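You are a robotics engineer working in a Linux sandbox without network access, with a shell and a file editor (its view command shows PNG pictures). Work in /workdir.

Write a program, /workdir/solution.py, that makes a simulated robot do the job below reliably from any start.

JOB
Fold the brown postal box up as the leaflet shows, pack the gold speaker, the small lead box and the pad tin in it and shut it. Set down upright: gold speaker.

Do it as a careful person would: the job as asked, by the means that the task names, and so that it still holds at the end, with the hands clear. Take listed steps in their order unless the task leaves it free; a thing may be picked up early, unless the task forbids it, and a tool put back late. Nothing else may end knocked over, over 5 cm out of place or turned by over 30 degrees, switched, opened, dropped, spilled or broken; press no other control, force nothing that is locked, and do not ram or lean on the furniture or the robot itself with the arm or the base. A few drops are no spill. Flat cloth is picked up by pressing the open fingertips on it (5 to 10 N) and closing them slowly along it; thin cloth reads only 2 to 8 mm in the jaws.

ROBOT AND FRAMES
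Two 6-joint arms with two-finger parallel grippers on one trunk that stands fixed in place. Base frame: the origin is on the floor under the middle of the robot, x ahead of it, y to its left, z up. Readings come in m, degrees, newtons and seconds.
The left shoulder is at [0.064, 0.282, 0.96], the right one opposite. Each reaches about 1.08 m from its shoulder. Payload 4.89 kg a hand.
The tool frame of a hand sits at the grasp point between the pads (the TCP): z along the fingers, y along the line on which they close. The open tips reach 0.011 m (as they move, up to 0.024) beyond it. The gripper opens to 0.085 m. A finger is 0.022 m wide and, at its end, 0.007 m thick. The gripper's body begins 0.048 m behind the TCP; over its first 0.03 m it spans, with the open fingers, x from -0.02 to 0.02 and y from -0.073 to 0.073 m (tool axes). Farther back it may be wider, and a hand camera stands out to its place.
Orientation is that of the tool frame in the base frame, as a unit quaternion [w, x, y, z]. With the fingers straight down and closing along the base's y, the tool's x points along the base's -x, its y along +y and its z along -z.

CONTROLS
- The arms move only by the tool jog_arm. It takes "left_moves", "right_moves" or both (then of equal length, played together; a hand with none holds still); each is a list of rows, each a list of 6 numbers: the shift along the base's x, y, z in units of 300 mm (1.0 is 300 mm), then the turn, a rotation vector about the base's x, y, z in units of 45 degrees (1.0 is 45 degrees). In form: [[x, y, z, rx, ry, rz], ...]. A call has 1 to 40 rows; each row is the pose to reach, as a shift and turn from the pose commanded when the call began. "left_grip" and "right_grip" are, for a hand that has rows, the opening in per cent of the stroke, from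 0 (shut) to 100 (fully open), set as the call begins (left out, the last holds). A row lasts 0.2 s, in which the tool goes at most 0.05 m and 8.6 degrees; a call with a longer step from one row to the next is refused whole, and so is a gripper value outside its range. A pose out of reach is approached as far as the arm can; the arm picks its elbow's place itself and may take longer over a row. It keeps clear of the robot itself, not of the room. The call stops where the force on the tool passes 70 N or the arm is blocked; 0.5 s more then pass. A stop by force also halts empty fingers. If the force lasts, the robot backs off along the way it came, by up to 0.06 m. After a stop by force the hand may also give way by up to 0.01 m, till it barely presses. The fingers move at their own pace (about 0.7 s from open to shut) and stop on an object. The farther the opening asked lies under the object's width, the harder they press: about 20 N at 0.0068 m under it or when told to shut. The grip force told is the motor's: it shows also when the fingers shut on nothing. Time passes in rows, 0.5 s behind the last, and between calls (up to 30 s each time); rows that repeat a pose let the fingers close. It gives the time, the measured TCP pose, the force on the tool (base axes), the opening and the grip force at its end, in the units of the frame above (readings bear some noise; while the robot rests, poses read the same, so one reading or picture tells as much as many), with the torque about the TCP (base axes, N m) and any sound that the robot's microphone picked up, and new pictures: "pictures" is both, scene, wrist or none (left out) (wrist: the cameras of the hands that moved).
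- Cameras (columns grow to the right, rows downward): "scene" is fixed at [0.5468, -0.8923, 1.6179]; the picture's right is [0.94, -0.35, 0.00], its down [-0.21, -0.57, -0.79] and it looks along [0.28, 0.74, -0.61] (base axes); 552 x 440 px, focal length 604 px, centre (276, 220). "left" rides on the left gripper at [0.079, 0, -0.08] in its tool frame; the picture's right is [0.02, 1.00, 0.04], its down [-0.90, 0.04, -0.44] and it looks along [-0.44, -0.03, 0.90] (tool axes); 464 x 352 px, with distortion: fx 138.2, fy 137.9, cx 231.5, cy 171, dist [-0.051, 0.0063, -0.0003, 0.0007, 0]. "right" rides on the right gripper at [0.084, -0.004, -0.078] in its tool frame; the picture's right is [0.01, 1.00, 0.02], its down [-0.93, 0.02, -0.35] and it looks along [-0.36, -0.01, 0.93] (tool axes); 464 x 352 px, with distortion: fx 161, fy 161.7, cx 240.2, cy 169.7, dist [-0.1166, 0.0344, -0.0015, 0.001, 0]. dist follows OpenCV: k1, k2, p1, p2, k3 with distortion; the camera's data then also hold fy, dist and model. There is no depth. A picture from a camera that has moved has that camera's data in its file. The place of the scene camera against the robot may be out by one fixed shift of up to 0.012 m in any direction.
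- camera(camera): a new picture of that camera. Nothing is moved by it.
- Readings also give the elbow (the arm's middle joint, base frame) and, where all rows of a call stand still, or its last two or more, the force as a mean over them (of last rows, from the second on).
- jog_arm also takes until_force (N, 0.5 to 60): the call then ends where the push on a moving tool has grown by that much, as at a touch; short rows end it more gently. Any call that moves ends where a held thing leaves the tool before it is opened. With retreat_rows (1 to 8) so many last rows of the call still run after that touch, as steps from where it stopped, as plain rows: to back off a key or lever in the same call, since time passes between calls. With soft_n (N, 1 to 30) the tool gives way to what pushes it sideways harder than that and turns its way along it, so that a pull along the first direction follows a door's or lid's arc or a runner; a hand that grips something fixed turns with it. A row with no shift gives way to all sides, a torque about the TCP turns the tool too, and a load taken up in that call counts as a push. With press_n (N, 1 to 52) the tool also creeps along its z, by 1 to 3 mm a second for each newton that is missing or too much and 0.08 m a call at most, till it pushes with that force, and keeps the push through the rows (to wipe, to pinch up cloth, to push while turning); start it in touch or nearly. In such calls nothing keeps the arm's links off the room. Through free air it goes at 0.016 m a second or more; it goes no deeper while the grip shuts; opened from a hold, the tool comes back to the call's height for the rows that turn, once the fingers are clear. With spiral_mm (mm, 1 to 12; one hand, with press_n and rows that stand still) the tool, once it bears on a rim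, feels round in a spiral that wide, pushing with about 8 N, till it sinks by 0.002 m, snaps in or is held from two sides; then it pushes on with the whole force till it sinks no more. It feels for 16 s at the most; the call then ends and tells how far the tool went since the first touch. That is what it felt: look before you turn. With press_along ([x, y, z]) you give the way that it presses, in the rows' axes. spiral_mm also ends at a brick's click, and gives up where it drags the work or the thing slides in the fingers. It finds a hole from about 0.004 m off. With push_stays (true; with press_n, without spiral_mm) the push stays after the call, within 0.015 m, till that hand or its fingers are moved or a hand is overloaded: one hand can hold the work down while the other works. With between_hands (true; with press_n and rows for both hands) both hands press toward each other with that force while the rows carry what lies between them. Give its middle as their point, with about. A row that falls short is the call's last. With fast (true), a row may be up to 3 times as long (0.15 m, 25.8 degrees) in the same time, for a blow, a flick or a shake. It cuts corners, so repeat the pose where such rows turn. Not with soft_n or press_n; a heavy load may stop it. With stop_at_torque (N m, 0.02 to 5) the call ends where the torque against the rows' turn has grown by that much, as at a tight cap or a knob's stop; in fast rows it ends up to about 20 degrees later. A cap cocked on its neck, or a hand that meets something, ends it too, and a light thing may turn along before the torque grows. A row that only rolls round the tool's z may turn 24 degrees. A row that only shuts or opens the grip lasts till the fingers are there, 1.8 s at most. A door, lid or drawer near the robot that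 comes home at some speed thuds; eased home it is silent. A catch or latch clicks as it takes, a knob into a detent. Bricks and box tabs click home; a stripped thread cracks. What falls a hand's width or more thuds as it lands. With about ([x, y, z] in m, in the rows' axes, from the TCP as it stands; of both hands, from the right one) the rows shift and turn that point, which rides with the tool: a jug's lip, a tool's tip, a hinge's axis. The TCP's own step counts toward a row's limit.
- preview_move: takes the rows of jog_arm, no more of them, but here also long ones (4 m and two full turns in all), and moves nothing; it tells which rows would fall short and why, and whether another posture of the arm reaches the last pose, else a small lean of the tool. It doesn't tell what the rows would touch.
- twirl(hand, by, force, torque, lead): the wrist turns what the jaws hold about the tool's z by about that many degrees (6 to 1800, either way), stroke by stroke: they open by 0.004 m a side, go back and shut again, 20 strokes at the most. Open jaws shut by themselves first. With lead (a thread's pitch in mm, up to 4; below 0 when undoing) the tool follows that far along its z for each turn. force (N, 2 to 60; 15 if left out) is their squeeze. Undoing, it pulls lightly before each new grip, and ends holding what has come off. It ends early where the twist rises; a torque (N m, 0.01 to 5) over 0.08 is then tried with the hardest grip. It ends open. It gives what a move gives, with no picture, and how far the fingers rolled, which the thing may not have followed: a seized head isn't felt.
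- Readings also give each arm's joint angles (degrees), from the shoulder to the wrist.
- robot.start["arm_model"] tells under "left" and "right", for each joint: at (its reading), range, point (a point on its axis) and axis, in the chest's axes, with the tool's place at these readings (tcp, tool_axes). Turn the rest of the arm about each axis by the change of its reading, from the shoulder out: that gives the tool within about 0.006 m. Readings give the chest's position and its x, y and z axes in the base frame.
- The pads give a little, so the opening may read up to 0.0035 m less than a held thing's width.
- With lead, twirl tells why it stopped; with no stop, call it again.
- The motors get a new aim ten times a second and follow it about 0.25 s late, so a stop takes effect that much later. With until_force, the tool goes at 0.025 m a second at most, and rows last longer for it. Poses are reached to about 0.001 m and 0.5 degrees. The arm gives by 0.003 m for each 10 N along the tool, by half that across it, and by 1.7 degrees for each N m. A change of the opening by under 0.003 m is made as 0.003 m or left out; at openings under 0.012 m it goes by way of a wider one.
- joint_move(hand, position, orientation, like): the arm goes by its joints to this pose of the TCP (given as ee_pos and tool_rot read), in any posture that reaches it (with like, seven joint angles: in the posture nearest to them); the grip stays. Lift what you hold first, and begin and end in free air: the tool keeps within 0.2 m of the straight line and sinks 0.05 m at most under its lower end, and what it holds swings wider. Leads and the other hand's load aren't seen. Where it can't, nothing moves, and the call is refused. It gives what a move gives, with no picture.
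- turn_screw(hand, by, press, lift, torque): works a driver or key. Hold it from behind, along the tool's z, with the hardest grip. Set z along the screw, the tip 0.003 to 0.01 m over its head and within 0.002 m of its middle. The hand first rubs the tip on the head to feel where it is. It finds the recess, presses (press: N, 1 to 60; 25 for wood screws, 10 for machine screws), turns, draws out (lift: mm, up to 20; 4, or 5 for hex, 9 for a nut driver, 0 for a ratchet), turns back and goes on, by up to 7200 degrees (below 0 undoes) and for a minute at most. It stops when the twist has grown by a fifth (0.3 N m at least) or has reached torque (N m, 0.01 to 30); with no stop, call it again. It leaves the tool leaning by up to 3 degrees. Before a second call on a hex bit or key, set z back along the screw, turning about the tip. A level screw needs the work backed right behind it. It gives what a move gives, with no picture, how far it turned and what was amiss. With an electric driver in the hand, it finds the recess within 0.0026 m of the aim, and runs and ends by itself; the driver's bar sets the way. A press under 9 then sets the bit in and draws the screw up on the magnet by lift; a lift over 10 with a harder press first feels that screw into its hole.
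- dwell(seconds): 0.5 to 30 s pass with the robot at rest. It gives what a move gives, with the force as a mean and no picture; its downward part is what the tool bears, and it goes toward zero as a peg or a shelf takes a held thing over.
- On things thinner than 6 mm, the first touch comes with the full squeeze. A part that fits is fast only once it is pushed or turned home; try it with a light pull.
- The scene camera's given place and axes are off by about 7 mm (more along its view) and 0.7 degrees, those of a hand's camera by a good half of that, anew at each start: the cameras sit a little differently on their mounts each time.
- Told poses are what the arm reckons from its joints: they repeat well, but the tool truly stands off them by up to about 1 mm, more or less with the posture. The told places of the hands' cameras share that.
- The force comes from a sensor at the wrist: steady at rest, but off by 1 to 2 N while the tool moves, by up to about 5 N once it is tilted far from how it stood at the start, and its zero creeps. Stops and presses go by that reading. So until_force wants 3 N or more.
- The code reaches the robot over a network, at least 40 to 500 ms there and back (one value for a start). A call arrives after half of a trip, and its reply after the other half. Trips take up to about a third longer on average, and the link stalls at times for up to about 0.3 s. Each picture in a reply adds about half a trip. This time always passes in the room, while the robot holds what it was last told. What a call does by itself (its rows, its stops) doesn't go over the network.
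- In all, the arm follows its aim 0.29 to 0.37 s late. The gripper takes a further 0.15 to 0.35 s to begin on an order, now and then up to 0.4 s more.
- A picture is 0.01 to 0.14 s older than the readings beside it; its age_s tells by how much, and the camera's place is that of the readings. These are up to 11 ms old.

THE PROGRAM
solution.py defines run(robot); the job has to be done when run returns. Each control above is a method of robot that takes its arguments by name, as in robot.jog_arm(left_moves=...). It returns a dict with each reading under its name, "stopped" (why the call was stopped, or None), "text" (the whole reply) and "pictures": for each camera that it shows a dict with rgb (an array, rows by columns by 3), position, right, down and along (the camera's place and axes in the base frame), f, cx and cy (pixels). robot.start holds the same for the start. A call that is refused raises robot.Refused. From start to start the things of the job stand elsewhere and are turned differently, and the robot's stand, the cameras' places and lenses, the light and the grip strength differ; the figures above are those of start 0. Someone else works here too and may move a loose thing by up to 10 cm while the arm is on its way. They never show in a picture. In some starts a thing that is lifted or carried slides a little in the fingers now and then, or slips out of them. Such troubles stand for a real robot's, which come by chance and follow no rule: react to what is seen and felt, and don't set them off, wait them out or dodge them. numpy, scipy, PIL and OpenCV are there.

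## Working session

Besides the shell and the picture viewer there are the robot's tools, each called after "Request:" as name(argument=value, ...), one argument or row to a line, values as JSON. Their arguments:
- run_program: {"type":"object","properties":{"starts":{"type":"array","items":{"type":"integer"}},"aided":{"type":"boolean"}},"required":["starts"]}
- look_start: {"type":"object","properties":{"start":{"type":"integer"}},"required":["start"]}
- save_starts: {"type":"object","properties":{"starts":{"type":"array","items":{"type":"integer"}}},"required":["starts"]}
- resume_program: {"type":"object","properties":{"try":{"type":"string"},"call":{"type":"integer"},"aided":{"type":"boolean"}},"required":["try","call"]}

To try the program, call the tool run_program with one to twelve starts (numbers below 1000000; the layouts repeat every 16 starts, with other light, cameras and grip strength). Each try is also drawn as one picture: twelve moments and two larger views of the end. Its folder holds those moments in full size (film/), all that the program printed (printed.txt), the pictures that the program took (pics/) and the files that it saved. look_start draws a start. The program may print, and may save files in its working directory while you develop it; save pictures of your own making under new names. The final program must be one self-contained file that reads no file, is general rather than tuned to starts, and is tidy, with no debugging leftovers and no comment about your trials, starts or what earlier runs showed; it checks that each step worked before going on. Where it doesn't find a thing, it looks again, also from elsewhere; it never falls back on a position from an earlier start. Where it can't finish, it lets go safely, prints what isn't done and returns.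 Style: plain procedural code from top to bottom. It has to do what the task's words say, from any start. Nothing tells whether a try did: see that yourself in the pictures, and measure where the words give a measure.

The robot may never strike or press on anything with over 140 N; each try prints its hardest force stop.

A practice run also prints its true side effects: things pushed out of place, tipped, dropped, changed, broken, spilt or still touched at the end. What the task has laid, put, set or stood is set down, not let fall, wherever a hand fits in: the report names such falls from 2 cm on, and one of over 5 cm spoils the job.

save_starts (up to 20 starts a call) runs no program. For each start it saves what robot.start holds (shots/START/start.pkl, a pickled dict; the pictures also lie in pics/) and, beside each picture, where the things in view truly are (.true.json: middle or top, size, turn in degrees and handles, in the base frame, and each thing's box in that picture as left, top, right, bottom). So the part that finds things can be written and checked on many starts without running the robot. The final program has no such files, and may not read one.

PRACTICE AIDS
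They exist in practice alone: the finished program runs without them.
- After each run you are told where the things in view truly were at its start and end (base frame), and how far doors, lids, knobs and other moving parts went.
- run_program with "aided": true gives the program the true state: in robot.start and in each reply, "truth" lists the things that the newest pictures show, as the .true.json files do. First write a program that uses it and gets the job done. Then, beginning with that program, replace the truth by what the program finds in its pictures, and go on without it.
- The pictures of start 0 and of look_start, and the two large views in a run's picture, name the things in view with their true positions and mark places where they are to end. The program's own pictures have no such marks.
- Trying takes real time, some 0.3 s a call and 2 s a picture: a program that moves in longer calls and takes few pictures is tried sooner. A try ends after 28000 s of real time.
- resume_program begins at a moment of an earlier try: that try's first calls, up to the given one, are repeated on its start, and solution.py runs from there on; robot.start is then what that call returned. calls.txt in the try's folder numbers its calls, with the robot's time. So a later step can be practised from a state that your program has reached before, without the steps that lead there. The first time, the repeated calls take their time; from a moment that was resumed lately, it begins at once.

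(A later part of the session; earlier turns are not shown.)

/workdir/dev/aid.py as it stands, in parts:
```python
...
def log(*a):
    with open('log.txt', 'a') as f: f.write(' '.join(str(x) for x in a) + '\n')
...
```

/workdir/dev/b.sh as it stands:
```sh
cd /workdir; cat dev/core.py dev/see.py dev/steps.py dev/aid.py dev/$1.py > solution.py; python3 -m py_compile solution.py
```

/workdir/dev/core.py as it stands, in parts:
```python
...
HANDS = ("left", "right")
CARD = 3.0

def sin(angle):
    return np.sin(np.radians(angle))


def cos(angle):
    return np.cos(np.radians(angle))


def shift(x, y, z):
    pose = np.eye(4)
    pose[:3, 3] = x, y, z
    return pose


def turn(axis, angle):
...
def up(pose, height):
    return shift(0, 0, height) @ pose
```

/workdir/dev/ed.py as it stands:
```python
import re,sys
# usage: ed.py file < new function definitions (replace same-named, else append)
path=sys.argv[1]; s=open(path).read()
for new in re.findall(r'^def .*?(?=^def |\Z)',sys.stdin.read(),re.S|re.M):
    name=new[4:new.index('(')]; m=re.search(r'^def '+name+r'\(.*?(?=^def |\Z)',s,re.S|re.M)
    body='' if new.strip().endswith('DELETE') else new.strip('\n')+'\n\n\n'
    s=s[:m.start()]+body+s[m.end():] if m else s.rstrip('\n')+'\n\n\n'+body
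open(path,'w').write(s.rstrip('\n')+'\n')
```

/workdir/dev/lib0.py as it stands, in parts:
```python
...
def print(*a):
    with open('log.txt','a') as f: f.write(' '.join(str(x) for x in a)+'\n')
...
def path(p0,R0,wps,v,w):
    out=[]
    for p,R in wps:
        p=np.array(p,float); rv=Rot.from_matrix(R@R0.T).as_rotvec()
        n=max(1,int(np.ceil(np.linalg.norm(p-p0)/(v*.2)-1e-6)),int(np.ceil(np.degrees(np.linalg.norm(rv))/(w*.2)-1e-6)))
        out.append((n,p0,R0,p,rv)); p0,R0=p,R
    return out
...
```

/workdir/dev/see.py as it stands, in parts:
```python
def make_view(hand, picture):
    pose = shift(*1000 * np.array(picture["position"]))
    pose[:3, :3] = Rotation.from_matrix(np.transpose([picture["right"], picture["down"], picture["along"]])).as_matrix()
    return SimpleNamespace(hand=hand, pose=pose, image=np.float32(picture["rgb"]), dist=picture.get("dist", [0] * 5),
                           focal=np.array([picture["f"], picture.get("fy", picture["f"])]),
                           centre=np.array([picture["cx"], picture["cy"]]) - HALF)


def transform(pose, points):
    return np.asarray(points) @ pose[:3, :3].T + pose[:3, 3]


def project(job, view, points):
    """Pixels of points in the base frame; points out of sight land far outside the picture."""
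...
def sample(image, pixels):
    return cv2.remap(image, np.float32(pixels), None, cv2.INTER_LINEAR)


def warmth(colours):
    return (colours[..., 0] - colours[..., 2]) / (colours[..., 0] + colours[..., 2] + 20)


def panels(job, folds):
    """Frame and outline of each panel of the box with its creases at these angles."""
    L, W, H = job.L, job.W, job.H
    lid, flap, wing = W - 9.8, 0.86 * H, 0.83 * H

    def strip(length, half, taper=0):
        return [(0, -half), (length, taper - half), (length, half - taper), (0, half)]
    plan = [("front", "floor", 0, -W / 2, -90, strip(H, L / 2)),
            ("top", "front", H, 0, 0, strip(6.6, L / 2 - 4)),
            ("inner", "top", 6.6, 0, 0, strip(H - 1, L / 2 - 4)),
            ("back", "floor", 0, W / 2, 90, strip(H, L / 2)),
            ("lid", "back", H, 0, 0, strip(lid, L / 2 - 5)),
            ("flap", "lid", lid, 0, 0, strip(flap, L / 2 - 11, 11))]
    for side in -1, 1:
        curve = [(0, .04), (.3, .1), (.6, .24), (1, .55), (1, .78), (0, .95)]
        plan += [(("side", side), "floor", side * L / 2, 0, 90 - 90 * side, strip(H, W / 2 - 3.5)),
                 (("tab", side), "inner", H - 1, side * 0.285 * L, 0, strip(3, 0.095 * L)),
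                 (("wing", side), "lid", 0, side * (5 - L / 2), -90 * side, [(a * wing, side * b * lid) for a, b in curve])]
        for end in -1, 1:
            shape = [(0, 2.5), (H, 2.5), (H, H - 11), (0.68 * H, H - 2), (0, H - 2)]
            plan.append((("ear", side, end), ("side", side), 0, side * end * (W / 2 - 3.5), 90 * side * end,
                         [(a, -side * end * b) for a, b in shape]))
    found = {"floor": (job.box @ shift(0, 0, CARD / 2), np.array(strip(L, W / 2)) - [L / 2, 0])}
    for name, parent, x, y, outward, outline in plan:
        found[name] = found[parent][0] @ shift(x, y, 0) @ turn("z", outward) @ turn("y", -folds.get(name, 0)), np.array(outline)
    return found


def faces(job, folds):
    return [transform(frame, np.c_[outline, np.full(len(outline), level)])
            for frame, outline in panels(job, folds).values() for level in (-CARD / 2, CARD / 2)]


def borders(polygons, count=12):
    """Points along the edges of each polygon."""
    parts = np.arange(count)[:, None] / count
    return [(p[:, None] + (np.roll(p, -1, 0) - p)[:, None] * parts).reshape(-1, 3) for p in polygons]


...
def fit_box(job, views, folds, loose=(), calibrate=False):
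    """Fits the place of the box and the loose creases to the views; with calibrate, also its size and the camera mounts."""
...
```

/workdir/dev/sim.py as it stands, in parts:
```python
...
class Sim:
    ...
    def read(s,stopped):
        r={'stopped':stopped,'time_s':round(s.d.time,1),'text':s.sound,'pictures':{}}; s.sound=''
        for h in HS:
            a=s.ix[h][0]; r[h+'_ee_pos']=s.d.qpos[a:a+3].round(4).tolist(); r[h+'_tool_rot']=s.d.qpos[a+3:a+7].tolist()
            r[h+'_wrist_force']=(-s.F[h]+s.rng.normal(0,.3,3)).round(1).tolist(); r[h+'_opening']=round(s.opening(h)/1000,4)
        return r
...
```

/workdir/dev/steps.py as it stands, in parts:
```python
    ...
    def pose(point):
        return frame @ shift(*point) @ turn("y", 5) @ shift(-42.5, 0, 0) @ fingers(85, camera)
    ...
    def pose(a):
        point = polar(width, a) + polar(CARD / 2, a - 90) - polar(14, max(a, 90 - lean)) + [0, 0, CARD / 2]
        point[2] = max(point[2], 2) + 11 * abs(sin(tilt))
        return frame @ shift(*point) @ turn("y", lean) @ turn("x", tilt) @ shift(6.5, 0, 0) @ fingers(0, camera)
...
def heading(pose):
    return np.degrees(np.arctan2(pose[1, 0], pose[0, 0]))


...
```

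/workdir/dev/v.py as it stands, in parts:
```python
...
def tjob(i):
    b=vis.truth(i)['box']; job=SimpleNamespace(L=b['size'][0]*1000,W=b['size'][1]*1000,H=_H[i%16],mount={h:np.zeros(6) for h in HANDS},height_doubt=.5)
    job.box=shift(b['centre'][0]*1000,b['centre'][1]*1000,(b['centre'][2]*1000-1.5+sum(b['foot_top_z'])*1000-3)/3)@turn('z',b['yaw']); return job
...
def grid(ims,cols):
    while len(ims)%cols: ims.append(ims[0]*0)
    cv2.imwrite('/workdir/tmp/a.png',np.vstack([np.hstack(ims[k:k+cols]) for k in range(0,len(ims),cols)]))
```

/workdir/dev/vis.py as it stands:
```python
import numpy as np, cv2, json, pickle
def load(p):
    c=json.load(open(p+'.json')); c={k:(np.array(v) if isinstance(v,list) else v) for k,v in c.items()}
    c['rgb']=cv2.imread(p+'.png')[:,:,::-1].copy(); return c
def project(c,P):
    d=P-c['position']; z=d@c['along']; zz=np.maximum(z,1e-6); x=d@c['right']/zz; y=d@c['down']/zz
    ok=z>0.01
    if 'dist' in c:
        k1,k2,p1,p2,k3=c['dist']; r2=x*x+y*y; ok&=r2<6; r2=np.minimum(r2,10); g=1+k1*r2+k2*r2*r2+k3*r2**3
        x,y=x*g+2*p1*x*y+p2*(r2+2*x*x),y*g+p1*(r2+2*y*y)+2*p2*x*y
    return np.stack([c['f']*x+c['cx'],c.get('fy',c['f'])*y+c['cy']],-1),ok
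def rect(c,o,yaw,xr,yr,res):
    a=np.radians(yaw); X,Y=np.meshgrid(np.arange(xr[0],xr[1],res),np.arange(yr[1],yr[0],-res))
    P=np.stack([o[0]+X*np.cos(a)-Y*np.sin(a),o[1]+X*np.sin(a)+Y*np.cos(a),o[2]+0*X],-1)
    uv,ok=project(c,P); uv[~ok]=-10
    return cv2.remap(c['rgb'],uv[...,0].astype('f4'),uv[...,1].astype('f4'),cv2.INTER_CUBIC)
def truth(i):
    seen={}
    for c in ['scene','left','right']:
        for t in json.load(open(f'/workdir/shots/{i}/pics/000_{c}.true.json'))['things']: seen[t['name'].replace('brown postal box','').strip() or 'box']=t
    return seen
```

Request:
run_program(
  starts=[0,2,7,12,14,9],
  aided=true,
)

```text
start 0: the program ran to its end; ended at 42 s after 23 calls; force stops 0; side effects: none; picture: runs/034_start0/film.png
truly, at the start (base frame, m): brown postal box middle [0.802, 0.245, 0.74], turned -25.0 degrees; gold speaker middle [0.851, -0.245, 0.768], turned 43.0 degrees; brown postal box inside top [0.803, 0.247, 0.741], turned -25.0 degrees; small lead box middle [0.845, -0.144, 0.758], turned -14.0 degrees; pad tin middle [0.846, -0.035, 0.755], turned 138.0 degrees; brown postal box left front ear middle [0.651, 0.217, 0.74], turned to -0.0 degrees (shut 90.0, open 0.0); brown postal box left side middle [0.689, 0.298, 0.74], turned to -0.0 degrees (shut 90.0, open 0.0); brown postal box left back ear middle [0.727, 0.38, 0.74], turned to 0.0 degrees (shut 90.0, open 0.0); brown postal box front wall middle [0.762, 0.16, 0.74], turned to -0.0 degrees (shut 90.0, open 0.0); brown postal box wall top middle [0.748, 0.129, 0.74], turned to 0.0 degrees (shut 90.0, open 0.0); brown postal box inner wall middle [0.734, 0.099, 0.74], turned to 0.0 degrees (shut 90.0, open 0.0); brown postal box left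 lid wing middle [0.779, 0.462, 0.74], turned to 0.0 degrees (shut 90.0, open 0.0); brown postal box back wall middle [0.842, 0.331, 0.74], turned to -0.0 degrees (shut 90.0, open 0.0); brown postal box lid middle [0.88, 0.412, 0.74], turned to -0.0 degrees (shut 90.0, open 0.0)
truly, at the end (base frame, m): brown postal box middle [0.802, 0.245, 0.74], turned -25.0 degrees; gold speaker middle [0.851, -0.245, 0.768], turned 43.0 degrees; brown postal box inside top [0.803, 0.247, 0.742], turned -25.0 degrees; small lead box middle [0.845, -0.144, 0.758], turned -14.0 degrees; pad tin middle [0.846, -0.035, 0.755], turned 138.0 degrees; order tray middle [0.852, -0.139, 0.745], turned 177.0 degrees; brown postal box inner wall middle [0.734, 0.099, 0.74], turned to -0.0 degrees (shut 90.0, open 0.0); brown postal box wall top middle [0.748, 0.129, 0.74], turned to -0.0 degrees (shut 90.0, open 0.0); brown postal box right front ear middle [0.878, 0.111, 0.74], turned to 0.0 degrees (shut 90.0, open 0.0); brown postal box front wall middle [0.762, 0.16, 0.74], turned to 0.0 degrees (shut 90.0, open 0.0); brown postal box right side middle [0.916, 0.192, 0.74], turned to 0.0 degrees (shut 90.0, open 0.0); spray bottle middle [1.097, -0.258, 0.873], turned 35.0 degrees; brown postal box left front ear middle [0.651, 0.217, 0.74], turned to 0.0 degrees (shut 90.0, open 0.0); brown postal box left side middle [0.689, 0.298, 0.74], turned to 0.0 degrees (shut 90.0, open 0.0); brown postal box right back ear middle [0.953, 0.274, 0.74], turned to 0.0 degrees (shut 90.0, open 0.0)
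truly, parts that move: brown postal box left front ear turns from 90 (shut) to 0 (open) degrees: -0 at the start, -0 to -0 on the way, 0 at the end; brown postal box left side turns from 90 (shut) to 0 (open) degrees: -0 at the start, -0 to -0 on the way, 0 at the end; brown postal box left back ear turns from 90 (shut) to 0 (open) degrees: 0 at the start, 0 to 0 on the way, 0 at the end; brown postal box front wall turns from 90 (shut) to 0 (open) degrees: -0 at the start, -0 to -0 on the way, 0 at the end; brown postal box wall top turns from 90 (shut) to 0 (open) degrees: 0 at the start, 0 to 0 on the way, -0 at the end; brown postal box inner wall turns from 90 (shut) to 0 (open) degrees: 0 at the start, 0 to 0 on the way, -0 at the end; brown postal box left lid wing turns from 90 (shut) to 0 (open) degrees: 0 at the start, 0 to 0 on the way, 0 at the end; brown postal box back wall turns from 90 (shut) to 0 (open) degrees: -0 at the start, -0 to -0 on the way, -0 at the end

start 2: the program ran to its end; ended at 39 s after 23 calls; force stops 0; side effects: none; picture: runs/034_start2/film.png
truly, at the start (base frame, m): brown postal box middle [0.532, 0.164, 0.743], turned -98.0 degrees; gold speaker middle [0.593, -0.158, 0.771], turned 11.0 degrees; brown postal box inside top [0.534, 0.164, 0.744], turned -98.0 degrees; small lead box middle [0.516, -0.132, 0.76], turned -90.0 degrees; pad tin middle [0.421, -0.122, 0.756], turned 178.0 degrees; brown postal box left side middle [0.552, 0.298, 0.743], turned to -0.0 degrees (shut 90.0, open 0.0); spray bottle middle [0.591, -0.387, 0.876], turned 109.0 degrees; brown postal box front wall middle [0.443, 0.177, 0.743], turned to -0.0 degrees (shut 90.0, open 0.0); brown postal box left front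 ear middle [0.465, 0.311, 0.743], turned to -0.0 degrees (shut 90.0, open 0.0); brown postal box wall top middle [0.411, 0.182, 0.743], turned to -0.0 degrees (shut 90.0, open 0.0); brown postal box back wall middle [0.621, 0.151, 0.743], turned to -0.0 degrees (shut 90.0, open 0.0); brown postal box left back ear middle [0.637, 0.285, 0.743], turned to 0.0 degrees (shut 90.0, open 0.0); brown postal box inner wall middle [0.378, 0.187, 0.743], turned to -0.0 degrees (shut 90.0, open 0.0); brown postal box right side middle [0.513, 0.03, 0.743], turned to -0.0 degrees (shut 90.0, open 0.0); brown postal box right front ear middle [0.425, 0.043, 0.743], turned to -0.0 degrees (shut 90.0, open 0.0); brown postal box lid middle [0.705, 0.139, 0.743], turned to -0.0 degrees (shut 90.0, open 0.0)
truly, at the end (base frame, m): brown postal box middle [0.532, 0.164, 0.743], turned -98.0 degrees; gold speaker middle [0.593, -0.158, 0.771], turned 11.0 degrees; brown postal box inside top [0.534, 0.164, 0.744], turned -98.0 degrees; small lead box middle [0.516, -0.132, 0.76], turned -90.0 degrees; pad tin middle [0.421, -0.122, 0.756], turned 178.0 degrees; order tray middle [0.502, -0.145, 0.747], turned -91.0 degrees; brown postal box right side middle [0.513, 0.03, 0.743], turned to 0.0 degrees (shut 90.0, open 0.0); brown postal box right back ear middle [0.598, 0.018, 0.743], turned to 0.0 degrees (shut 90.0, open 0.0); brown postal box right front ear middle [0.426, 0.043, 0.743], turned to 0.0 degrees (shut 90.0, open 0.0); brown postal box right lid wing middle [0.69, 0.017, 0.743], turned to 0.0 degrees (shut 90.0, open 0.0); brown postal box back wall middle [0.621, 0.151, 0.743], turned to -0.0 degrees (shut 90.0, open 0.0); brown postal box front wall middle [0.444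, 0.177, 0.743], turned to 0.0 degrees (shut 90.0, open 0.0); spray bottle middle [0.591, -0.387, 0.876], turned 109.0 degrees; brown postal box wall top middle [0.411, 0.182, 0.743], turned to -0.0 degrees (shut 90.0, open 0.0); brown postal box inner wall middle [0.379, 0.187, 0.743], turned to -0.0 degrees (shut 90.0, open 0.0); brown postal box lid middle [0.705, 0.139, 0.743], turned to -0.0 degrees (shut 90.0, open 0.0)
truly, parts that move: brown postal box left side turns from 90 (shut) to 0 (open) degrees: -0 at the start, -0 to -0 on the way, 0 at the end; brown postal box front wall turns from 90 (shut) to 0 (open) degrees: -0 at the start, -0 to -0 on the way, 0 at the end; brown postal box left front ear turns from 90 (shut) to 0 (open) degrees: -0 at the start, -0 to -0 on the way, 0 at the end; brown postal box wall top turns from 90 (shut) to 0 (open) degrees: -0 at the start, -0 to -0 on the way, -0 at the end; brown postal box back wall turns from 90 (shut) to 0 (open) degrees: -0 at the start, -0 to -0 on the way, -0 at the end; brown postal box left back ear turns from 90 (shut) to 0 (open) degrees: 0 at the start, 0 to 0 on the way, 0 at the end; brown postal box inner wall turns from 90 (shut) to 0 (open) degrees: -0 at the start, -0 to -0 on the way, -0 at the end; brown postal box right side turns from 90 (shut) to 0 (open) degrees: -0 at the start, -0 to -0 on the way, 0 at the end

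start 7: the program ran to its end; ended at 39 s after 22 calls; force stops 0; side effects: none; picture: runs/034_start7/film.png
truly, at the start (base frame, m): brown postal box middle [0.567, 0.203, 0.734], turned -160.0 degrees; gold speaker middle [0.42, -0.053, 0.762], turned 83.0 degrees; brown postal box inside top [0.568, 0.202, 0.736], turned -160.0 degrees; small lead box middle [0.419, -0.131, 0.752], turned -157.0 degrees; pad tin middle [0.476, -0.195, 0.75], turned -88.0 degrees; brown postal box left front ear middle [0.651, 0.336, 0.734], turned to -0.0 degrees (shut 90.0, open 0.0); brown postal box lid flap middle [0.667, -0.07, 0.734], turned to -0.0 degrees (shut 90.0, open 0.0); brown postal box left side middle [0.684, 0.246, 0.734], turned to -0.0 degrees (shut 90.0, open 0.0); order tray middle [0.442, -0.134, 0.739], turned 24.0 degrees; brown postal box right lid wing middle [0.532, -0.025, 0.734], turned to 0.0 degrees (shut 90.0, open 0.0); brown postal box front wall middle [0.532, 0.299, 0.734], turned to -0.0 degrees (shut 90.0, open 0.0); brown postal box wall top middle [0.521, 0.332, 0.734], turned to 0.0 degrees (shut 90.0, open 0.0); brown postal box inner wall middle [0.509, 0.364, 0.734], turned to 0.0 degrees (shut 90.0, open 0.0); brown postal box lid middle [0.636, 0.017, 0.734], turned to -0.0 degrees (shut 90.0, open 0.0); brown postal box left back ear middle [0.717, 0.155, 0.734], turned to 0.0 degrees (shut 90.0, open 0.0); spray bottle middle [0.944, -0.308, 0.868], turned 75.0 degrees
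truly, at the end (base frame, m): brown postal box middle [0.568, 0.203, 0.735], turned -160.0 degrees; gold speaker middle [0.42, -0.053, 0.762], turned 83.0 degrees; brown postal box inside top [0.568, 0.201, 0.736], turned -160.0 degrees; small lead box middle [0.419, -0.131, 0.752], turned -157.0 degrees; pad tin middle [0.476, -0.195, 0.75], turned -88.0 degrees; order tray middle [0.442, -0.134, 0.739], turned 24.0 degrees; brown postal box right lid wing middle [0.532, -0.025, 0.735], turned to 0.0 degrees (shut 90.0, open 0.0); brown postal box right back ear middle [0.484, 0.07, 0.735], turned to 0.0 degrees (shut 90.0, open 0.0); brown postal box right side middle [0.451, 0.161, 0.735], turned to 0.0 degrees (shut 90.0, open 0.0); brown postal box lid middle [0.636, 0.017, 0.735], turned to 0.0 degrees (shut 90.0, open 0.0); brown postal box lid flap middle [0.667, -0.07, 0.734], turned to 0.0 degrees (shut 90.0, open 0.0); brown postal box back wall middle [0.603, 0.107, 0.735], turned to -0.0 degrees (shut 90.0, open 0.0); brown postal box right front ear middle [0.418, 0.251, 0.735], turned to 0.0 degrees (shut 90.0, open 0.0); brown postal box inner wall middle [0.509, 0.364, 0.735], turned to -0.0 degrees (shut 90.0, open 0.0); brown postal box left lid wing middle [0.742, 0.052, 0.735], turned to 0.0 degrees (shut 90.0, open 0.0); brown postal box wall top middle [0.521, 0.332, 0.735], turned to -0.0 degrees (shut 90.0, open 0.0)
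truly, parts that move: brown postal box left front ear turns from 90 (shut) to 0 (open) degrees: -0 at the start, -0 to -0 on the way, 0 at the end; brown postal box lid flap turns from 90 (shut) to 0 (open) degrees: -0 at the start, -0 to -0 on the way, 0 at the end; brown postal box left side turns from 90 (shut) to 0 (open) degrees: -0 at the start, -0 to -0 on the way, 0 at the end; brown postal box right lid wing turns from 90 (shut) to 0 (open) degrees: 0 at the start, 0 to 0 on the way, 0 at the end; brown postal box front wall turns from 90 (shut) to 0 (open) degrees: -0 at the start, -0 to -0 on the way, 0 at the end; brown postal box wall top turns from 90 (shut) to 0 (open) degrees: 0 at the start, 0 to 0 on the way, -0 at the end; brown postal box inner wall turns from 90 (shut) to 0 (open) degrees: 0 at the start, 0 to 0 on the way, -0 at the end; brown postal box lid turns from 90 (shut) to 0 (open) degrees: -0 at the start, -0 to -0 on the way, 0 at the end

start 12: the program ran to its end; ended at 44 s after 22 calls; force stops 0; side effects: none; picture: runs/034_start12/film.png
truly, at the start (base frame, m): brown postal box middle [0.417, 0.247, 0.732], turned -96.0 degrees; gold speaker middle [0.583, -0.041, 0.76], turned -23.0 degrees; brown postal box inside top [0.419, 0.247, 0.733], turned -96.0 degrees; small lead box middle [0.484, -0.028, 0.75], turned -69.0 degrees; pad tin middle [0.433, -0.064, 0.747], turned -59.0 degrees; brown postal box left lid wing middle [0.61, 0.337, 0.732], turned to 0.0 degrees (shut 90.0, open 0.0); postal box leaflet middle [0.898, 0.344, 0.863], turned -101.0 degrees; brown postal box left back ear middle [0.518, 0.359, 0.732], turned to 0.0 degrees (shut 90.0, open 0.0); order tray middle [0.499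, -0.04, 0.737], turned -71.0 degrees; brown postal box lid flap middle [0.677, 0.219, 0.732], turned to -0.0 degrees (shut 90.0, open 0.0); brown postal box lid middle [0.595, 0.228, 0.732], turned to -0.0 degrees (shut 90.0, open 0.0); brown postal box back wall middle [0.509, 0.237, 0.732], turned to -0.0 degrees (shut 90.0, open 0.0); brown postal box left side middle [0.43, 0.369, 0.732], turned to -0.0 degrees (shut 90.0, open 0.0); brown postal box right lid wing middle [0.586, 0.118, 0.732], turned to 0.0 degrees (shut 90.0, open 0.0); brown postal box right back ear middle [0.492, 0.116, 0.732], turned to 0.0 degrees (shut 90.0, open 0.0); brown postal box left front ear middle [0.343, 0.378, 0.732], turned to -0.0 degrees (shut 90.0, open 0.0)
truly, at the end (base frame, m): brown postal box middle [0.417, 0.247, 0.732], turned -96.0 degrees; gold speaker middle [0.583, -0.041, 0.76], turned -23.0 degrees; brown postal box inside top [0.419, 0.247, 0.734], turned -96.0 degrees; small lead box middle [0.484, -0.028, 0.75], turned -69.0 degrees; pad tin middle [0.433, -0.064, 0.747], turned -59.0 degrees; order tray middle [0.499, -0.04, 0.737], turned -71.0 degrees; brown postal box right back ear middle [0.492, 0.116, 0.732], turned to 0.0 degrees (shut 90.0, open 0.0); brown postal box right side middle [0.404, 0.125, 0.732], turned to 0.0 degrees (shut 90.0, open 0.0); brown postal box right lid wing middle [0.586, 0.118, 0.732], turned to 0.0 degrees (shut 90.0, open 0.0); brown postal box right front ear middle [0.317, 0.135, 0.732], turned to 0.0 degrees (shut 90.0, open 0.0); brown postal box back wall middle [0.509, 0.237, 0.732], turned to 0.0 degrees (shut 90.0, open 0.0); brown postal box lid middle [0.595, 0.228, 0.732], turned to -0.0 degrees (shut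 90.0, open 0.0); brown postal box front wall middle [0.326, 0.257, 0.732], turned to 0.0 degrees (shut 90.0, open 0.0); brown postal box lid flap middle [0.677, 0.219, 0.732], turned to -0.0 degrees (shut 90.0, open 0.0); brown postal box wall top middle [0.293, 0.26, 0.732], turned to -0.0 degrees (shut 90.0, open 0.0); brown postal box inner wall middle [0.261, 0.264, 0.732], turned to -0.0 degrees (shut 90.0, open 0.0)
truly, parts that move: brown postal box left lid wing turns from 90 (shut) to 0 (open) degrees: 0 at the start, 0 to 0 on the way, 0 at the end; brown postal box left back ear turns from 90 (shut) to 0 (open) degrees: 0 at the start, 0 to 0 on the way, 0 at the end; brown postal box lid flap turns from 90 (shut) to 0 (open) degrees: -0 at the start, -0 to -0 on the way, -0 at the end; brown postal box lid turns from 90 (shut) to 0 (open) degrees: -0 at the start, -0 to -0 on the way, -0 at the end; brown postal box back wall turns from 90 (shut) to 0 (open) degrees: -0 at the start, -0 to -0 on the way, 0 at the end; brown postal box left side turns from 90 (shut) to 0 (open) degrees: -0 at the start, -0 to -0 on the way, 0 at the end; brown postal box right lid wing turns from 90 (shut) to 0 (open) degrees: 0 at the start, 0 to 0 on the way, 0 at the end; brown postal box right back ear turns from 90 (shut) to 0 (open) degrees: 0 at the start, 0 to 0 on the way, 0 at the end

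start 14: the program ran to its end; ended at 41 s after 23 calls; force stops 0; side effects: none; picture: runs/034_start14/film.png
truly, at the start (base frame, m): brown postal box middle [0.379, 0.193, 0.743], turned -85.0 degrees; gold speaker middle [0.316, -0.17, 0.77], turned -6.0 degrees; brown postal box inside top [0.38, 0.193, 0.744], turned -85.0 degrees; small lead box middle [0.386, -0.154, 0.76], turned 2.0 degrees; pad tin middle [0.439, -0.115, 0.757], turned 21.0 degrees; spray bottle middle [0.877, -0.131, 0.876], turned -55.0 degrees; brown postal box left lid wing middle [0.547, 0.325, 0.743], turned to 0.0 degrees (shut 90.0, open 0.0); brown postal box lid middle [0.553, 0.207, 0.743], turned to -0.0 degrees (shut 90.0, open 0.0); brown postal box lid flap middle [0.634, 0.214, 0.743], turned to -0.0 degrees (shut 90.0, open 0.0); brown postal box left back ear middle [0.454, 0.33, 0.743], turned to 0.0 degrees (shut 90.0, open 0.0); brown postal box back wall middle [0.469, 0.2, 0.743], turned to -0.0 degrees (shut 90.0, open 0.0); postal box leaflet middle [0.865, 0.26, 0.874], turned -86.0 degrees; brown postal box left side middle [0.368, 0.323, 0.743], turned to -0.0 degrees (shut 90.0, open 0.0); brown postal box right lid wing middle [0.566, 0.09, 0.743], turned to 0.0 degrees (shut 90.0, open 0.0); order tray middle [0.383, -0.135, 0.747], turned 114.0 degrees; brown postal box right back ear middle [0.476, 0.07, 0.743], turned to 0.0 degrees (shut 90.0, open 0.0)
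truly, at the end (base frame, m): brown postal box middle [0.379, 0.193, 0.743], turned -85.0 degrees; gold speaker middle [0.316, -0.17, 0.77], turned -6.0 degrees; brown postal box inside top [0.38, 0.193, 0.744], turned -85.0 degrees; small lead box middle [0.386, -0.154, 0.76], turned 2.0 degrees; pad tin middle [0.439, -0.115, 0.757], turned 21.0 degrees; order tray middle [0.383, -0.135, 0.747], turned 114.0 degrees; brown postal box right side middle [0.389, 0.063, 0.743], turned to 0.0 degrees (shut 90.0, open 0.0); brown postal box right front ear middle [0.302, 0.056, 0.743], turned to 0.0 degrees (shut 90.0, open 0.0); brown postal box right back ear middle [0.475, 0.07, 0.743], turned to 0.0 degrees (shut 90.0, open 0.0); brown postal box right lid wing middle [0.566, 0.09, 0.743], turned to 0.0 degrees (shut 90.0, open 0.0); brown postal box front wall middle [0.288, 0.185, 0.743], turned to 0.0 degrees (shut 90.0, open 0.0); brown postal box wall top middle [0.255, 0.183, 0.743], turned to -0.0 degrees (shut 90.0, open 0.0); brown postal box inner wall middle [0.223, 0.18, 0.743], turned to -0.0 degrees (shut 90.0, open 0.0); brown postal box back wall middle [0.469, 0.2, 0.743], turned to -0.0 degrees (shut 90.0, open 0.0); brown postal box left back ear middle [0.454, 0.33, 0.743], turned to 0.0 degrees (shut 90.0, open 0.0); brown postal box lid middle [0.553, 0.207, 0.743], turned to 0.0 degrees (shut 90.0, open 0.0)
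truly, parts that move: brown postal box left lid wing turns from 90 (shut) to 0 (open) degrees: 0 at the start, 0 to 0 on the way, 0 at the end; brown postal box lid turns from 90 (shut) to 0 (open) degrees: -0 at the start, -0 to -0 on the way, 0 at the end; brown postal box lid flap turns from 90 (shut) to 0 (open) degrees: -0 at the start, -0 to -0 on the way, -0 at the end; brown postal box left back ear turns from 90 (shut) to 0 (open) degrees: 0 at the start, 0 to 0 on the way, 0 at the end; brown postal box back wall turns from 90 (shut) to 0 (open) degrees: -0 at the start, -0 to -0 on the way, -0 at the end; brown postal box left side turns from 90 (shut) to 0 (open) degrees: -0 at the start, -0 to -0 on the way, 0 at the end; brown postal box right lid wing turns from 90 (shut) to 0 (open) degrees: 0 at the start, 0 to 0 on the way, 0 at the end; brown postal box right back ear turns from 90 (shut) to 0 (open) degrees: 0 at the start, 0 to 0 on the way, 0 at the end

start 9: the program ran to its end; ended at 40 s after 23 calls; force stops 0; side effects: none; picture: runs/034_start9/film.png
truly, at the start (base frame, m): brown postal box middle [0.786, 0.165, 0.739], turned -10.0 degrees; gold speaker middle [0.879, -0.179, 0.767], turned -98.0 degrees; brown postal box inside top [0.786, 0.166, 0.741], turned -10.0 degrees; small lead box middle [0.933, -0.116, 0.757], turned -118.0 degrees; pad tin middle [0.983, -0.053, 0.753], turned 111.0 degrees; spray bottle middle [0.828, -0.432, 0.873], turned -143.0 degrees; brown postal box left side middle [0.66, 0.186, 0.739], turned to -0.0 degrees (shut 90.0, open 0.0); brown postal box left back ear middle [0.676, 0.276, 0.739], turned to 0.0 degrees (shut 90.0, open 0.0); brown postal box left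 front ear middle [0.645, 0.095, 0.739], turned to -0.0 degrees (shut 90.0, open 0.0); brown postal box left lid wing middle [0.704, 0.369, 0.739], turned to 0.0 degrees (shut 90.0, open 0.0); brown postal box back wall middle [0.802, 0.258, 0.739], turned to -0.0 degrees (shut 90.0, open 0.0); brown postal box inner wall middle [0.759, 0.007, 0.739], turned to 0.0 degrees (shut 90.0, open 0.0); order tray middle [0.939, -0.14, 0.744], turned 142.0 degrees; brown postal box front wall middle [0.77, 0.071, 0.739], turned to -0.0 degrees (shut 90.0, open 0.0); brown postal box wall top middle [0.765, 0.039, 0.739], turned to 0.0 degrees (shut 90.0, open 0.0); brown postal box lid middle [0.817, 0.347, 0.739], turned to -0.0 degrees (shut 90.0, open 0.0)
truly, at the end (base frame, m): brown postal box middle [0.786, 0.165, 0.739], turned -10.0 degrees; gold speaker middle [0.879, -0.179, 0.767], turned -98.0 degrees; brown postal box inside top [0.786, 0.166, 0.741], turned -10.0 degrees; small lead box middle [0.933, -0.116, 0.757], turned -118.0 degrees; pad tin middle [0.983, -0.053, 0.753], turned 111.0 degrees; brown postal box inner wall middle [0.759, 0.007, 0.739], turned to -0.0 degrees (shut 90.0, open 0.0); brown postal box wall top middle [0.765, 0.039, 0.739], turned to -0.0 degrees (shut 90.0, open 0.0); brown postal box front wall middle [0.77, 0.071, 0.739], turned to 0.0 degrees (shut 90.0, open 0.0); order tray middle [0.939, -0.14, 0.744], turned 142.0 degrees; brown postal box right front ear middle [0.896, 0.053, 0.739], turned to 0.0 degrees (shut 90.0, open 0.0); brown postal box left front ear middle [0.645, 0.095, 0.739], turned to 0.0 degrees (shut 90.0, open 0.0); brown postal box right side middle [0.912, 0.143, 0.739], turned to 0.0 degrees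 (shut 90.0, open 0.0); brown postal box left side middle [0.66, 0.186, 0.739], turned to 0.0 degrees (shut 90.0, open 0.0); spray bottle middle [0.828, -0.432, 0.873], turned -143.0 degrees; brown postal box back wall middle [0.802, 0.258, 0.739], turned to -0.0 degrees (shut 90.0, open 0.0); brown postal box right back ear middle [0.927, 0.234, 0.739], turned to 0.0 degrees (shut 90.0, open 0.0)
truly, parts that move: brown postal box left side turns from 90 (shut) to 0 (open) degrees: -0 at the start, -0 to -0 on the way, 0 at the end; brown postal box left back ear turns from 90 (shut) to 0 (open) degrees: 0 at the start, 0 to 0 on the way, 0 at the end; brown postal box left front ear turns from 90 (shut) to 0 (open) degrees: -0 at the start, -0 to -0 on the way, 0 at the end; brown postal box left lid wing turns from 90 (shut) to 0 (open) degrees: 0 at the start, 0 to 0 on the way, 0 at the end; brown postal box back wall turns from 90 (shut) to 0 (open) degrees: -0 at the start, -0 to -0 on the way, -0 at the end; brown postal box inner wall turns from 90 (shut) to 0 (open) degrees: 0 at the start, 0 to 0 on the way, -0 at the end; brown postal box front wall turns from 90 (shut) to 0 (open) degrees: -0 at the start, -0 to -0 on the way, 0 at the end; brown postal box wall top turns from 90 (shut) to 0 (open) degrees: 0 at the start, 0 to 0 on the way, -0 at the end
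```

```bash
cd /workdir; ls runs | tail -6; for d in $(ls -d runs/* | tail -6); do grep -h "^z\|stopped\|short\|REFUSED" $d/log.txt; grep -o "box \[.*\] [-0-9.]*" $d/log.txt | uniq; done
```

```text
034_start0
034_start12
034_start14
034_start2
034_start7
034_start9
z 738.2733453712345 738.1666666666666
box [0.802, 0.245, 0.74] -25.0
z 729.8733453712346 730.1666666666666
box [0.417, 0.247, 0.732] -96.0
z 741.0733453712346 741.1666666666666
box [0.379, 0.193, 0.743] -85.0
z 740.6733453712346 741.1666666666666
box [0.532, 0.164, 0.743] -98.0
z 732.7733453712347 732.8333333333334
box [0.567, 0.203, 0.734] -160.0
box [0.568, 0.203, 0.735] -160.0
z 737.7733453712347 737.8333333333334
box [0.786, 0.165, 0.739] -10.0
```

```bash
cd /workdir
cat >> dev/v.py <<'E'
import glob,os
def run_views(d):
    out=[]
    for p in sorted(glob.glob(f'/workdir/runs/{d}/pics/*.png')):
        n,h=os.path.basename(p)[:-4].split('_')
        if int(n) and h!='scene': v=make_view(h,vis.load(p[:-4])); v.n=int(n); v.path=p[:-4]; out.append(v)
    return out
E
cat > tmp/v2.py <<'E'
exec(open('/workdir/dev/v.py').read())
S={}
for i in (0,2,7,9,12,14):
    job=tjob(i); V=run_views(f'034_start{i}'); t=time.time(); T=np.r_[job.box[:3,3],heading(job.box),job.L,job.W,job.H]; V=V[2:8]
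    job.L,job.W,job.H=200,130,61
    n=fit_box(job,V,{},calibrate=True)
    print(i,n,len(job.debug[1]),job.debug[1].std().round(2),T[4:],np.r_[job.box[:3,3],heading(job.box),job.L,job.W,job.H]-T,job.mount['left'],round(time.time()-t,1))
    P=panels(job,{}); lab=[(n if isinstance(n,str) else n[0]+(str(n[2]) if len(n)>2 else ''),k) for n,(f,o) in P.items() for _ in (0,1) for k in range(len(o)) for _ in range(12)]
    pts=np.vstack(borders(faces(job,{}))); k=0
    for v,(idx,seen,nr) in zip(V,job.debug[0]):
        e=job.debug[1][k:k+len(idx)]; k+=len(idx)
        J=np.array([((project(job,v,pts[idx]+d)-project(job,v,pts[idx]))*nr).sum(1) for d in ([1,0,0],[0,1,0])]); sc=np.linalg.norm(J,axis=0)
        for j,ee in zip(idx,-e/sc): S.setdefault(lab[j],{}).setdefault(i,[]).append(ee)
for l,d in sorted(S.items()):
    if len(d)==6 and min(map(len,d.values()))>8: print(l,np.array([np.median(v) for v in d.values()]))
E
python3 tmp/v2.py; cat runs/034_start0/pics/0*right.json | tail -3 | cut -c1-300; ls runs/034_start0/pics | tail -5
```

```text
0 1508 1609 0.49 [189. 128.  61.] [-0.19  0.17 -0.01  0.18  3.   -0.12 -1.16] [-2.43  3.04  3.86  0.09 -0.56 -0.08] 0.6
2 1707 1817 0.5 [211.  119.   59.5] [-0.09 -0.46 -0.04 -0.32  1.71  0.37 -0.14] [ 1.84  0.95  1.37 -0.21 -0.11 -0.46] 0.6
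7 1383 1617 0.65 [185.  141.   62.5] [ 0.02  1.69  0.07  0.16  3.13  1.83 -1.26] [-2.96 -2.17 -3.29  0.01  0.25 -0.19] 0.5
9 1641 1788 0.52 [196.  131.   58.5] [ 0.43 -1.55 -0.06  0.65  2.5   1.05 -0.27] [ 0.05 -0.81 -0.1   0.34 -0.5   0.05] 0.5
12 1715 1862 0.49 [186.  125.   59.5] [ 0.36  0.09 -0.03 -0.35  2.04  0.19 -1.1 ] [ 0.2   3.17  5.76 -0.02  0.57 -0.08] 0.5
14 1672 1885 0.58 [201. 120.  59.] [-0.2  -0.84 -0.06 -0.47  1.62  1.52  0.13] [-1.19  3.45 -6.66  0.32 -0.12  0.11] 0.5
('ear-1', 2) [-1.19  0.8  -2.41 -0.27 -0.84 -0.11]
('ear-1', 3) [-0.27 -0.45  0.41 -0.27 -0.4  -0.1 ]
('ear1', 1) [ 0.59  1.04 -0.48  2.24  1.63  1.17]
('ear1', 2) [-0.81 -0.73 -0.63 -0.09 -0.43 -0.27]
('ear1', 3) [-0.63 -0.66  0.08 -0.62 -0.32 -0.36]
('flap', 0) [ 0.62  0.47 -0.08  0.39  0.44  0.07]
('flap', 1) [0.96 0.48 1.2  0.08 0.39 0.02]
('flap', 2) [ 0.02  0.67 -0.04 -0.35  0.73  0.91]
('inner', 0) [-0.75 -0.96 -1.5  -1.   -1.01 -0.93]
('inner', 1) [ 0.68 -0.01  0.11 -0.65  0.44 -0.58]
('inner', 2) [-1.29 -0.67 -1.16 -1.34 -0.52 -0.94]
('side', 1) [-0.57 -0.74  0.14 -0.48 -0.42 -0.28]
('tab', 1) [ 0.39 -0.09  0.07 -0.8   0.29 -0.59]
('wing', 0) [-0.79 -0.87 -1.25 -0.49 -0.31 -0.88]
('wing', 1) [0.87 0.32 1.64 1.24 1.12 0.38]
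('wing', 2) [2.46 2.08 3.7  2.25 2.68 2.42]
('wing', 3) [1.94 1.61 2.67 1.43 1.89 1.91]
('wing', 4) [ 0.54 -0.37  0.4  -0.21 -0.19 -0.6 ]
{"position": [0.4406, -0.1986, 1.155], "right": [-0.0153, 0.9997, -0.0186], "down": [0.9349, 0.0208, 0.3543], "along": [0.3546, -0.012, -0.935], "f": 161.0, "cx": 240.2, "cy": 169.7, "fy": 161.7, "dist": [-0.1166, 0.0344, -0.0015, 0.001, 0], "model": "radial", "age_s": 0.035}{"position": [0.5846, -0
024_right.png
026_right.json
026_right.png
029_right.json
029_right.png
```

```bash
cd /workdir && python3 - <<'E'
s=open('dev/see.py').read()
s=s.replace('0.86 * H, 0.83 * H','H - 7.5, H - 7.5').replace('strip(6.6, L / 2 - 4)','strip(6.6, L / 2 - 4)').replace('strip(H - 1, L / 2 - 4)','strip(H - 1.5, L / 2 - 4)').replace('"inner", H - 1,','"inner", H - 1.5,')
s=s.replace('''        for end in -1, 1:
            shape = [(0, 2.5), (H, 2.5), (H, H - 11), (0.68 * H, H - 2), (0, H - 2)]''','''        for end, ear in (-1, 0.31 * L), (1, 60):
            shape = [(0, 2.5), (ear, 2.5), (ear, H - 11), (0.68 * ear, H - 2), (0, H - 2)]''')
s=s.replace('[(0, .04), (.3, .1), (.6, .24), (1, .55), (1, .78), (0, .95)]','[(0, .05), (.3, .105), (.6, .24), (.82, .39), (1, .55), (1, .78), (0, .95)]')
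open('dev/see.py','w').write(s)
E
python3 tmp/v2.py
```

```text
0 1738 1739 0.24 [189. 128.  61.] [-0.43 -0.2   0.03  0.05  1.42 -0.2  -1.07] [-2.71  2.3   4.26 -0.01 -0.56  0.06] 0.6
2 2018 2046 0.33 [211.  119.   59.5] [-0.05 -0.39 -0.04 -0.28 -0.14 -0.12 -0.11] [ 2.37  0.48  1.69 -0.28 -0.17 -0.49] 0.6
7 1949 1967 0.36 [185.  141.   62.5] [ 0.52  0.84  0.07  0.08  1.88 -0.3  -0.64] [-2.54 -2.07 -2.38  0.04  0.17 -0.13] 0.5
9 1923 1934 0.3 [196.  131.   58.5] [ 0.17 -1.07 -0.01  0.46  0.88 -0.34 -0.12] [ 0.44 -2.63  0.24  0.13 -0.57  0.16] 0.5
12 1990 2010 0.28 [186.  125.   59.5] [-0.06  0.   -0.03 -0.26  1.25  0.06 -1.11] [-0.19  3.04  5.95 -0.05  0.62 -0.15] 0.5
14 2049 2080 0.33 [201. 120.  59.] [ 0.47 -0.82 -0.04 -0.36  0.57  0.23  0.44] [-0.74  2.48 -6.82  0.16 -0.17  0.03] 0.5
('ear-1', 1) [-0.44 -0.19 -0.59 -0.36 -0.19 -0.15]
('ear-1', 2) [-0.66 -0.63 -0.85 -0.68 -0.65 -0.73]
('ear-1', 3) [ 0.06  0.16 -0.06 -0.08 -0.09  0.04]
('ear1', 1) [0.55 0.43 0.57 0.57 0.58 0.25]
('ear1', 2) [-0.41 -0.35 -0.55 -0.39 -0.5  -0.39]
('ear1', 3) [-0.18 -0.01 -0.23 -0.19  0.03 -0.06]
('flap', 0) [1.05 1.43 0.47 0.96 0.94 1.03]
('flap', 1) [0.38 0.08 0.67 0.38 0.28 0.41]
('flap', 2) [0.75 1.3  0.42 0.83 1.03 1.43]
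('inner', 0) [-0.2  -0.11 -1.24 -0.63 -0.6  -0.44]
('inner', 1) [0.47 0.5  0.8  0.36 0.45 0.48]
('inner', 2) [-0.77 -0.02 -0.74 -0.5  -0.3  -0.55]
('side', 1) [-0.11 -0.07 -0.26 -0.17 -0.14 -0.11]
('tab', 1) [0.21 0.27 0.65 0.21 0.31 0.36]
('wing', 0) [-0.01 -0.12  0.15  0.38 -0.07 -0.07]
('wing', 1) [0.57 0.11 1.28 1.05 0.46 0.15]
('wing', 2) [0.32 0.11 1.05 0.58 0.32 0.18]
('wing', 3) [0.17 0.21 0.54 0.22 0.29 0.43]
('wing', 4) [-0.21 -0.17 -0.44 -0.37 -0.19 -0.13]
('wing', 5) [ 0.21 -0.11  0.73  0.33  0.02 -0.07]
```

```bash
cd /workdir && sed -i 's|strip(flap, L / 2 - 11, 11)|strip(flap, L / 2 - 10, 11)|; s|(1, 60):|(1, 60.5):|' dev/see.py && python3 dev/ed.py dev/see.py <<'E'
def table_cells(height):
    x, y = np.mgrid[0:1300:CELL, -600:900:CELL]
    return np.dstack([x, y, np.full(x.shape, height)])


def balanced(view):
    """The picture in units of the table's colour, taken to be that of its brighter part."""
    part = view.image[:2 * len(view.image) // 3].reshape(-1, 3)
    return view.image / np.median(part[part[:, 2] + part[:, 1] >= np.percentile(part[:, 2] + part[:, 1], 55)], axis=0)


def card_evidence(view):
    """1 where the picture shows card, -1 where it shows something else and 0 where a dark hand hides it."""
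    colours = balanced(view)
    tint = warmth(150 * colours)
    return np.float32(np.where((tint > 0.12) & (colours[..., 0] > 0.2), 1, -1.0 * (colours.max(-1) > 0.4)))


def search_box(job, views, folds, turns):
    """Moves the model to the place and heading at which it best covers the card seen from above."""
    cells = table_cells(job.box[2, 3])
    pixels = [project(job, view, cells) for view in views]
    seen = np.clip(sum(sample(card_evidence(view), p) for view, p in zip(views, pixels)), -1, 1)
    eye = views[0].pose[:3, 3] - job.box[:3, 3]
    start, found = job.box, []
    for angle in turns:
        job.box = start @ turn("z", angle)
        polygons = [p - start[:3, 3] for p in faces(job, folds)]
        shape = footprint([eye + (p - eye) * eye[2] / np.maximum(eye[2] - p[:, 2:], 50) for p in polygons])
        score = overlap(seen, 1.5 * shape - 0.5 * cv2.dilate(shape, np.ones((7, 7))))
        best = np.unravel_index(score.argmax(), score.shape)
        found.append((score[best] / shape.sum(), shift(*cells[best] - start[:3, 3]) @ job.box))
    score, job.box = max(found, key=lambda entry: entry[0])
    return score


def footprint(polygons):
    shape = np.zeros((241, 241), np.float32)
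    for polygon in polygons:
        cv2.fillPoly(shape, [np.int32(16 * (polygon[:, 1::-1] / CELL + 120))], 1, shift=4)
    return shape


def overlap(cells, shape):
    return cv2.filter2D(np.float32(cells), -1, shape, borderType=cv2.BORDER_CONSTANT)


def map_table(job, views):
    """Finds how far each cell lies behind the table's front edge, and which cells other things take up."""
    cells = table_cells(job.box[2, 3])
    own = np.zeros(cells.shape[:2], np.float32)
    for polygon in faces(job, {}):
        cv2.fillPoly(own, [np.int32((polygon - cells[0, 0])[:, 1::-1] / CELL + 0.5)], 1)
    near_own = cv2.dilate(own, np.ones((7, 7))) > 0
    plain, marked, step = (np.zeros(own.shape) for _ in range(3))
    for view in views:
        local = transform(np.linalg.inv(view.pose), cells)
        pixels = project(job, view, cells)
        colours = sample(cv2.GaussianBlur(balanced(view), (0, 0), 0.7), pixels)
        light = np.log(colours.mean(-1) + 0.1)
        hidden = (colours.max(-1) == 0) | ((local[..., 1] > 0) & (colours.max(-1) < 0.4) & (warmth(150 * colours) < 0.1))
        visible = (cv2.dilate(np.uint8(hidden), np.ones((11, 11))) == 0) & (local[..., 1] < 0.4 * local[..., 2])
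        ahead, across = np.gradient(light)
        busy = ((np.hypot(ahead, across) > 0.035) | (warmth(150 * colours) > 0.1)) & ~near_own | (warmth(150 * colours) < -0.15)
        plain += visible & ~busy
        marked += visible & busy
        step += np.clip(ahead, -0.08, 0.08) * (visible & ~near_own)
    lines = []
    for angle in np.arange(-15, 15.5, 0.5):
        depth = cells @ [cos(angle), sin(angle), 0]
        votes, bounds = np.histogram(depth, np.arange(100 + CELL / 2, job.box[:3, 3] @ [cos(angle), sin(angle), 0], CELL), weights=step)
        lines.append((votes.max(), angle, bounds[votes.argmax()] + CELL / 2))
    _, job.edge_angle, edge = max(lines)
    job.depth = cells @ [cos(job.edge_angle), sin(job.edge_angle), 0] - edge
    taken = np.uint8((marked > 0) & (marked >= plain) & (job.depth > 25))
    count, labels, stats, _ = cv2.connectedComponentsWithStats(taken)
    taken[stats[labels, cv2.CC_STAT_AREA] < 12] = 0
    job.taken = cv2.morphologyEx(taken, cv2.MORPH_CLOSE, cv2.getStructuringElement(cv2.MORPH_ELLIPSE, (15, 15)))
E
sed -i 's/^CARD = 3.0/CARD = 3.0\nCELL = 5/' dev/core.py
cat > tmp/v4.py <<'E'
exec(open('/workdir/dev/v.py').read())
ims=[]
for i in (0,2,7,9,12,14):
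    job=tjob(i); V=run_views(f'034_start{i}')[:3]; t=time.time(); T=np.r_[job.box[:3,3],heading(job.box),job.L,job.W,job.H]
    job.L,job.W,job.H=200,130,61; job.box=shift(500,200,755); job.height_doubt=20
    sc=search_box(job,V,{},range(0,360,5)); t1=time.time()-t
    n=fit_box(job,V,{},calibrate=True); map_table(job,V)
    print(i,round(sc,2),n,len(job.debug[1]),np.r_[job.box[:3,3],heading(job.box),job.L,job.W,job.H]-T,job.edge_angle,-job.depth[0,150].round(),round(t1,1),round(time.time()-t,1))
    C=table_cells(job.box[2,3]); R=[sample(balanced(v),project(job,v,C)) for v in V]; Y=C[...,1:2]
    im=np.uint8(np.clip(200*np.where(Y>320,R[0],np.where(Y>0,R[2],R[1])),0,255))[:,:,::-1].copy()
    im[job.taken>0,2]=255; im[job.taken>0,:2]//=2; im[abs(job.depth)<3]=(0,255,0)
    ims.append(cv2.resize(im[::-1,::-1],None,fx=2,fy=2))
grid(ims,3)
E
python3 tmp/v4.py
```

```text
0 0.74 717 718 [-2.66 -2.3  -0.45  0.03  1.48  0.04 -0.98] 5.5 646.0 0.5 1.1
2 0.83 836 836 [ 0.75 -2.21 -2.59 -0.24 -0.06  0.36  0.2 ] 3.0 312.0 0.6 1.1
7 0.81 924 924 [-1.81  3.12  1.93 -0.01  1.35  0.21 -0.44] -4.0 305.0 0.5 1.0
9 0.76 845 847 [-3.5  -0.07 -1.28  0.39  0.19 -0.   -0.24] 4.0 620.0 0.5 1.0
12 0.64 982 986 [ 2.25 -4.28  1.42 -0.17  0.85  0.05 -1.17] 1.0 267.0 0.5 1.0
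14 0.74 951 953 [-0.52  0.13 -2.8  -0.27  0.24  0.45  0.69] 3.5 181.0 0.6 1.1
```

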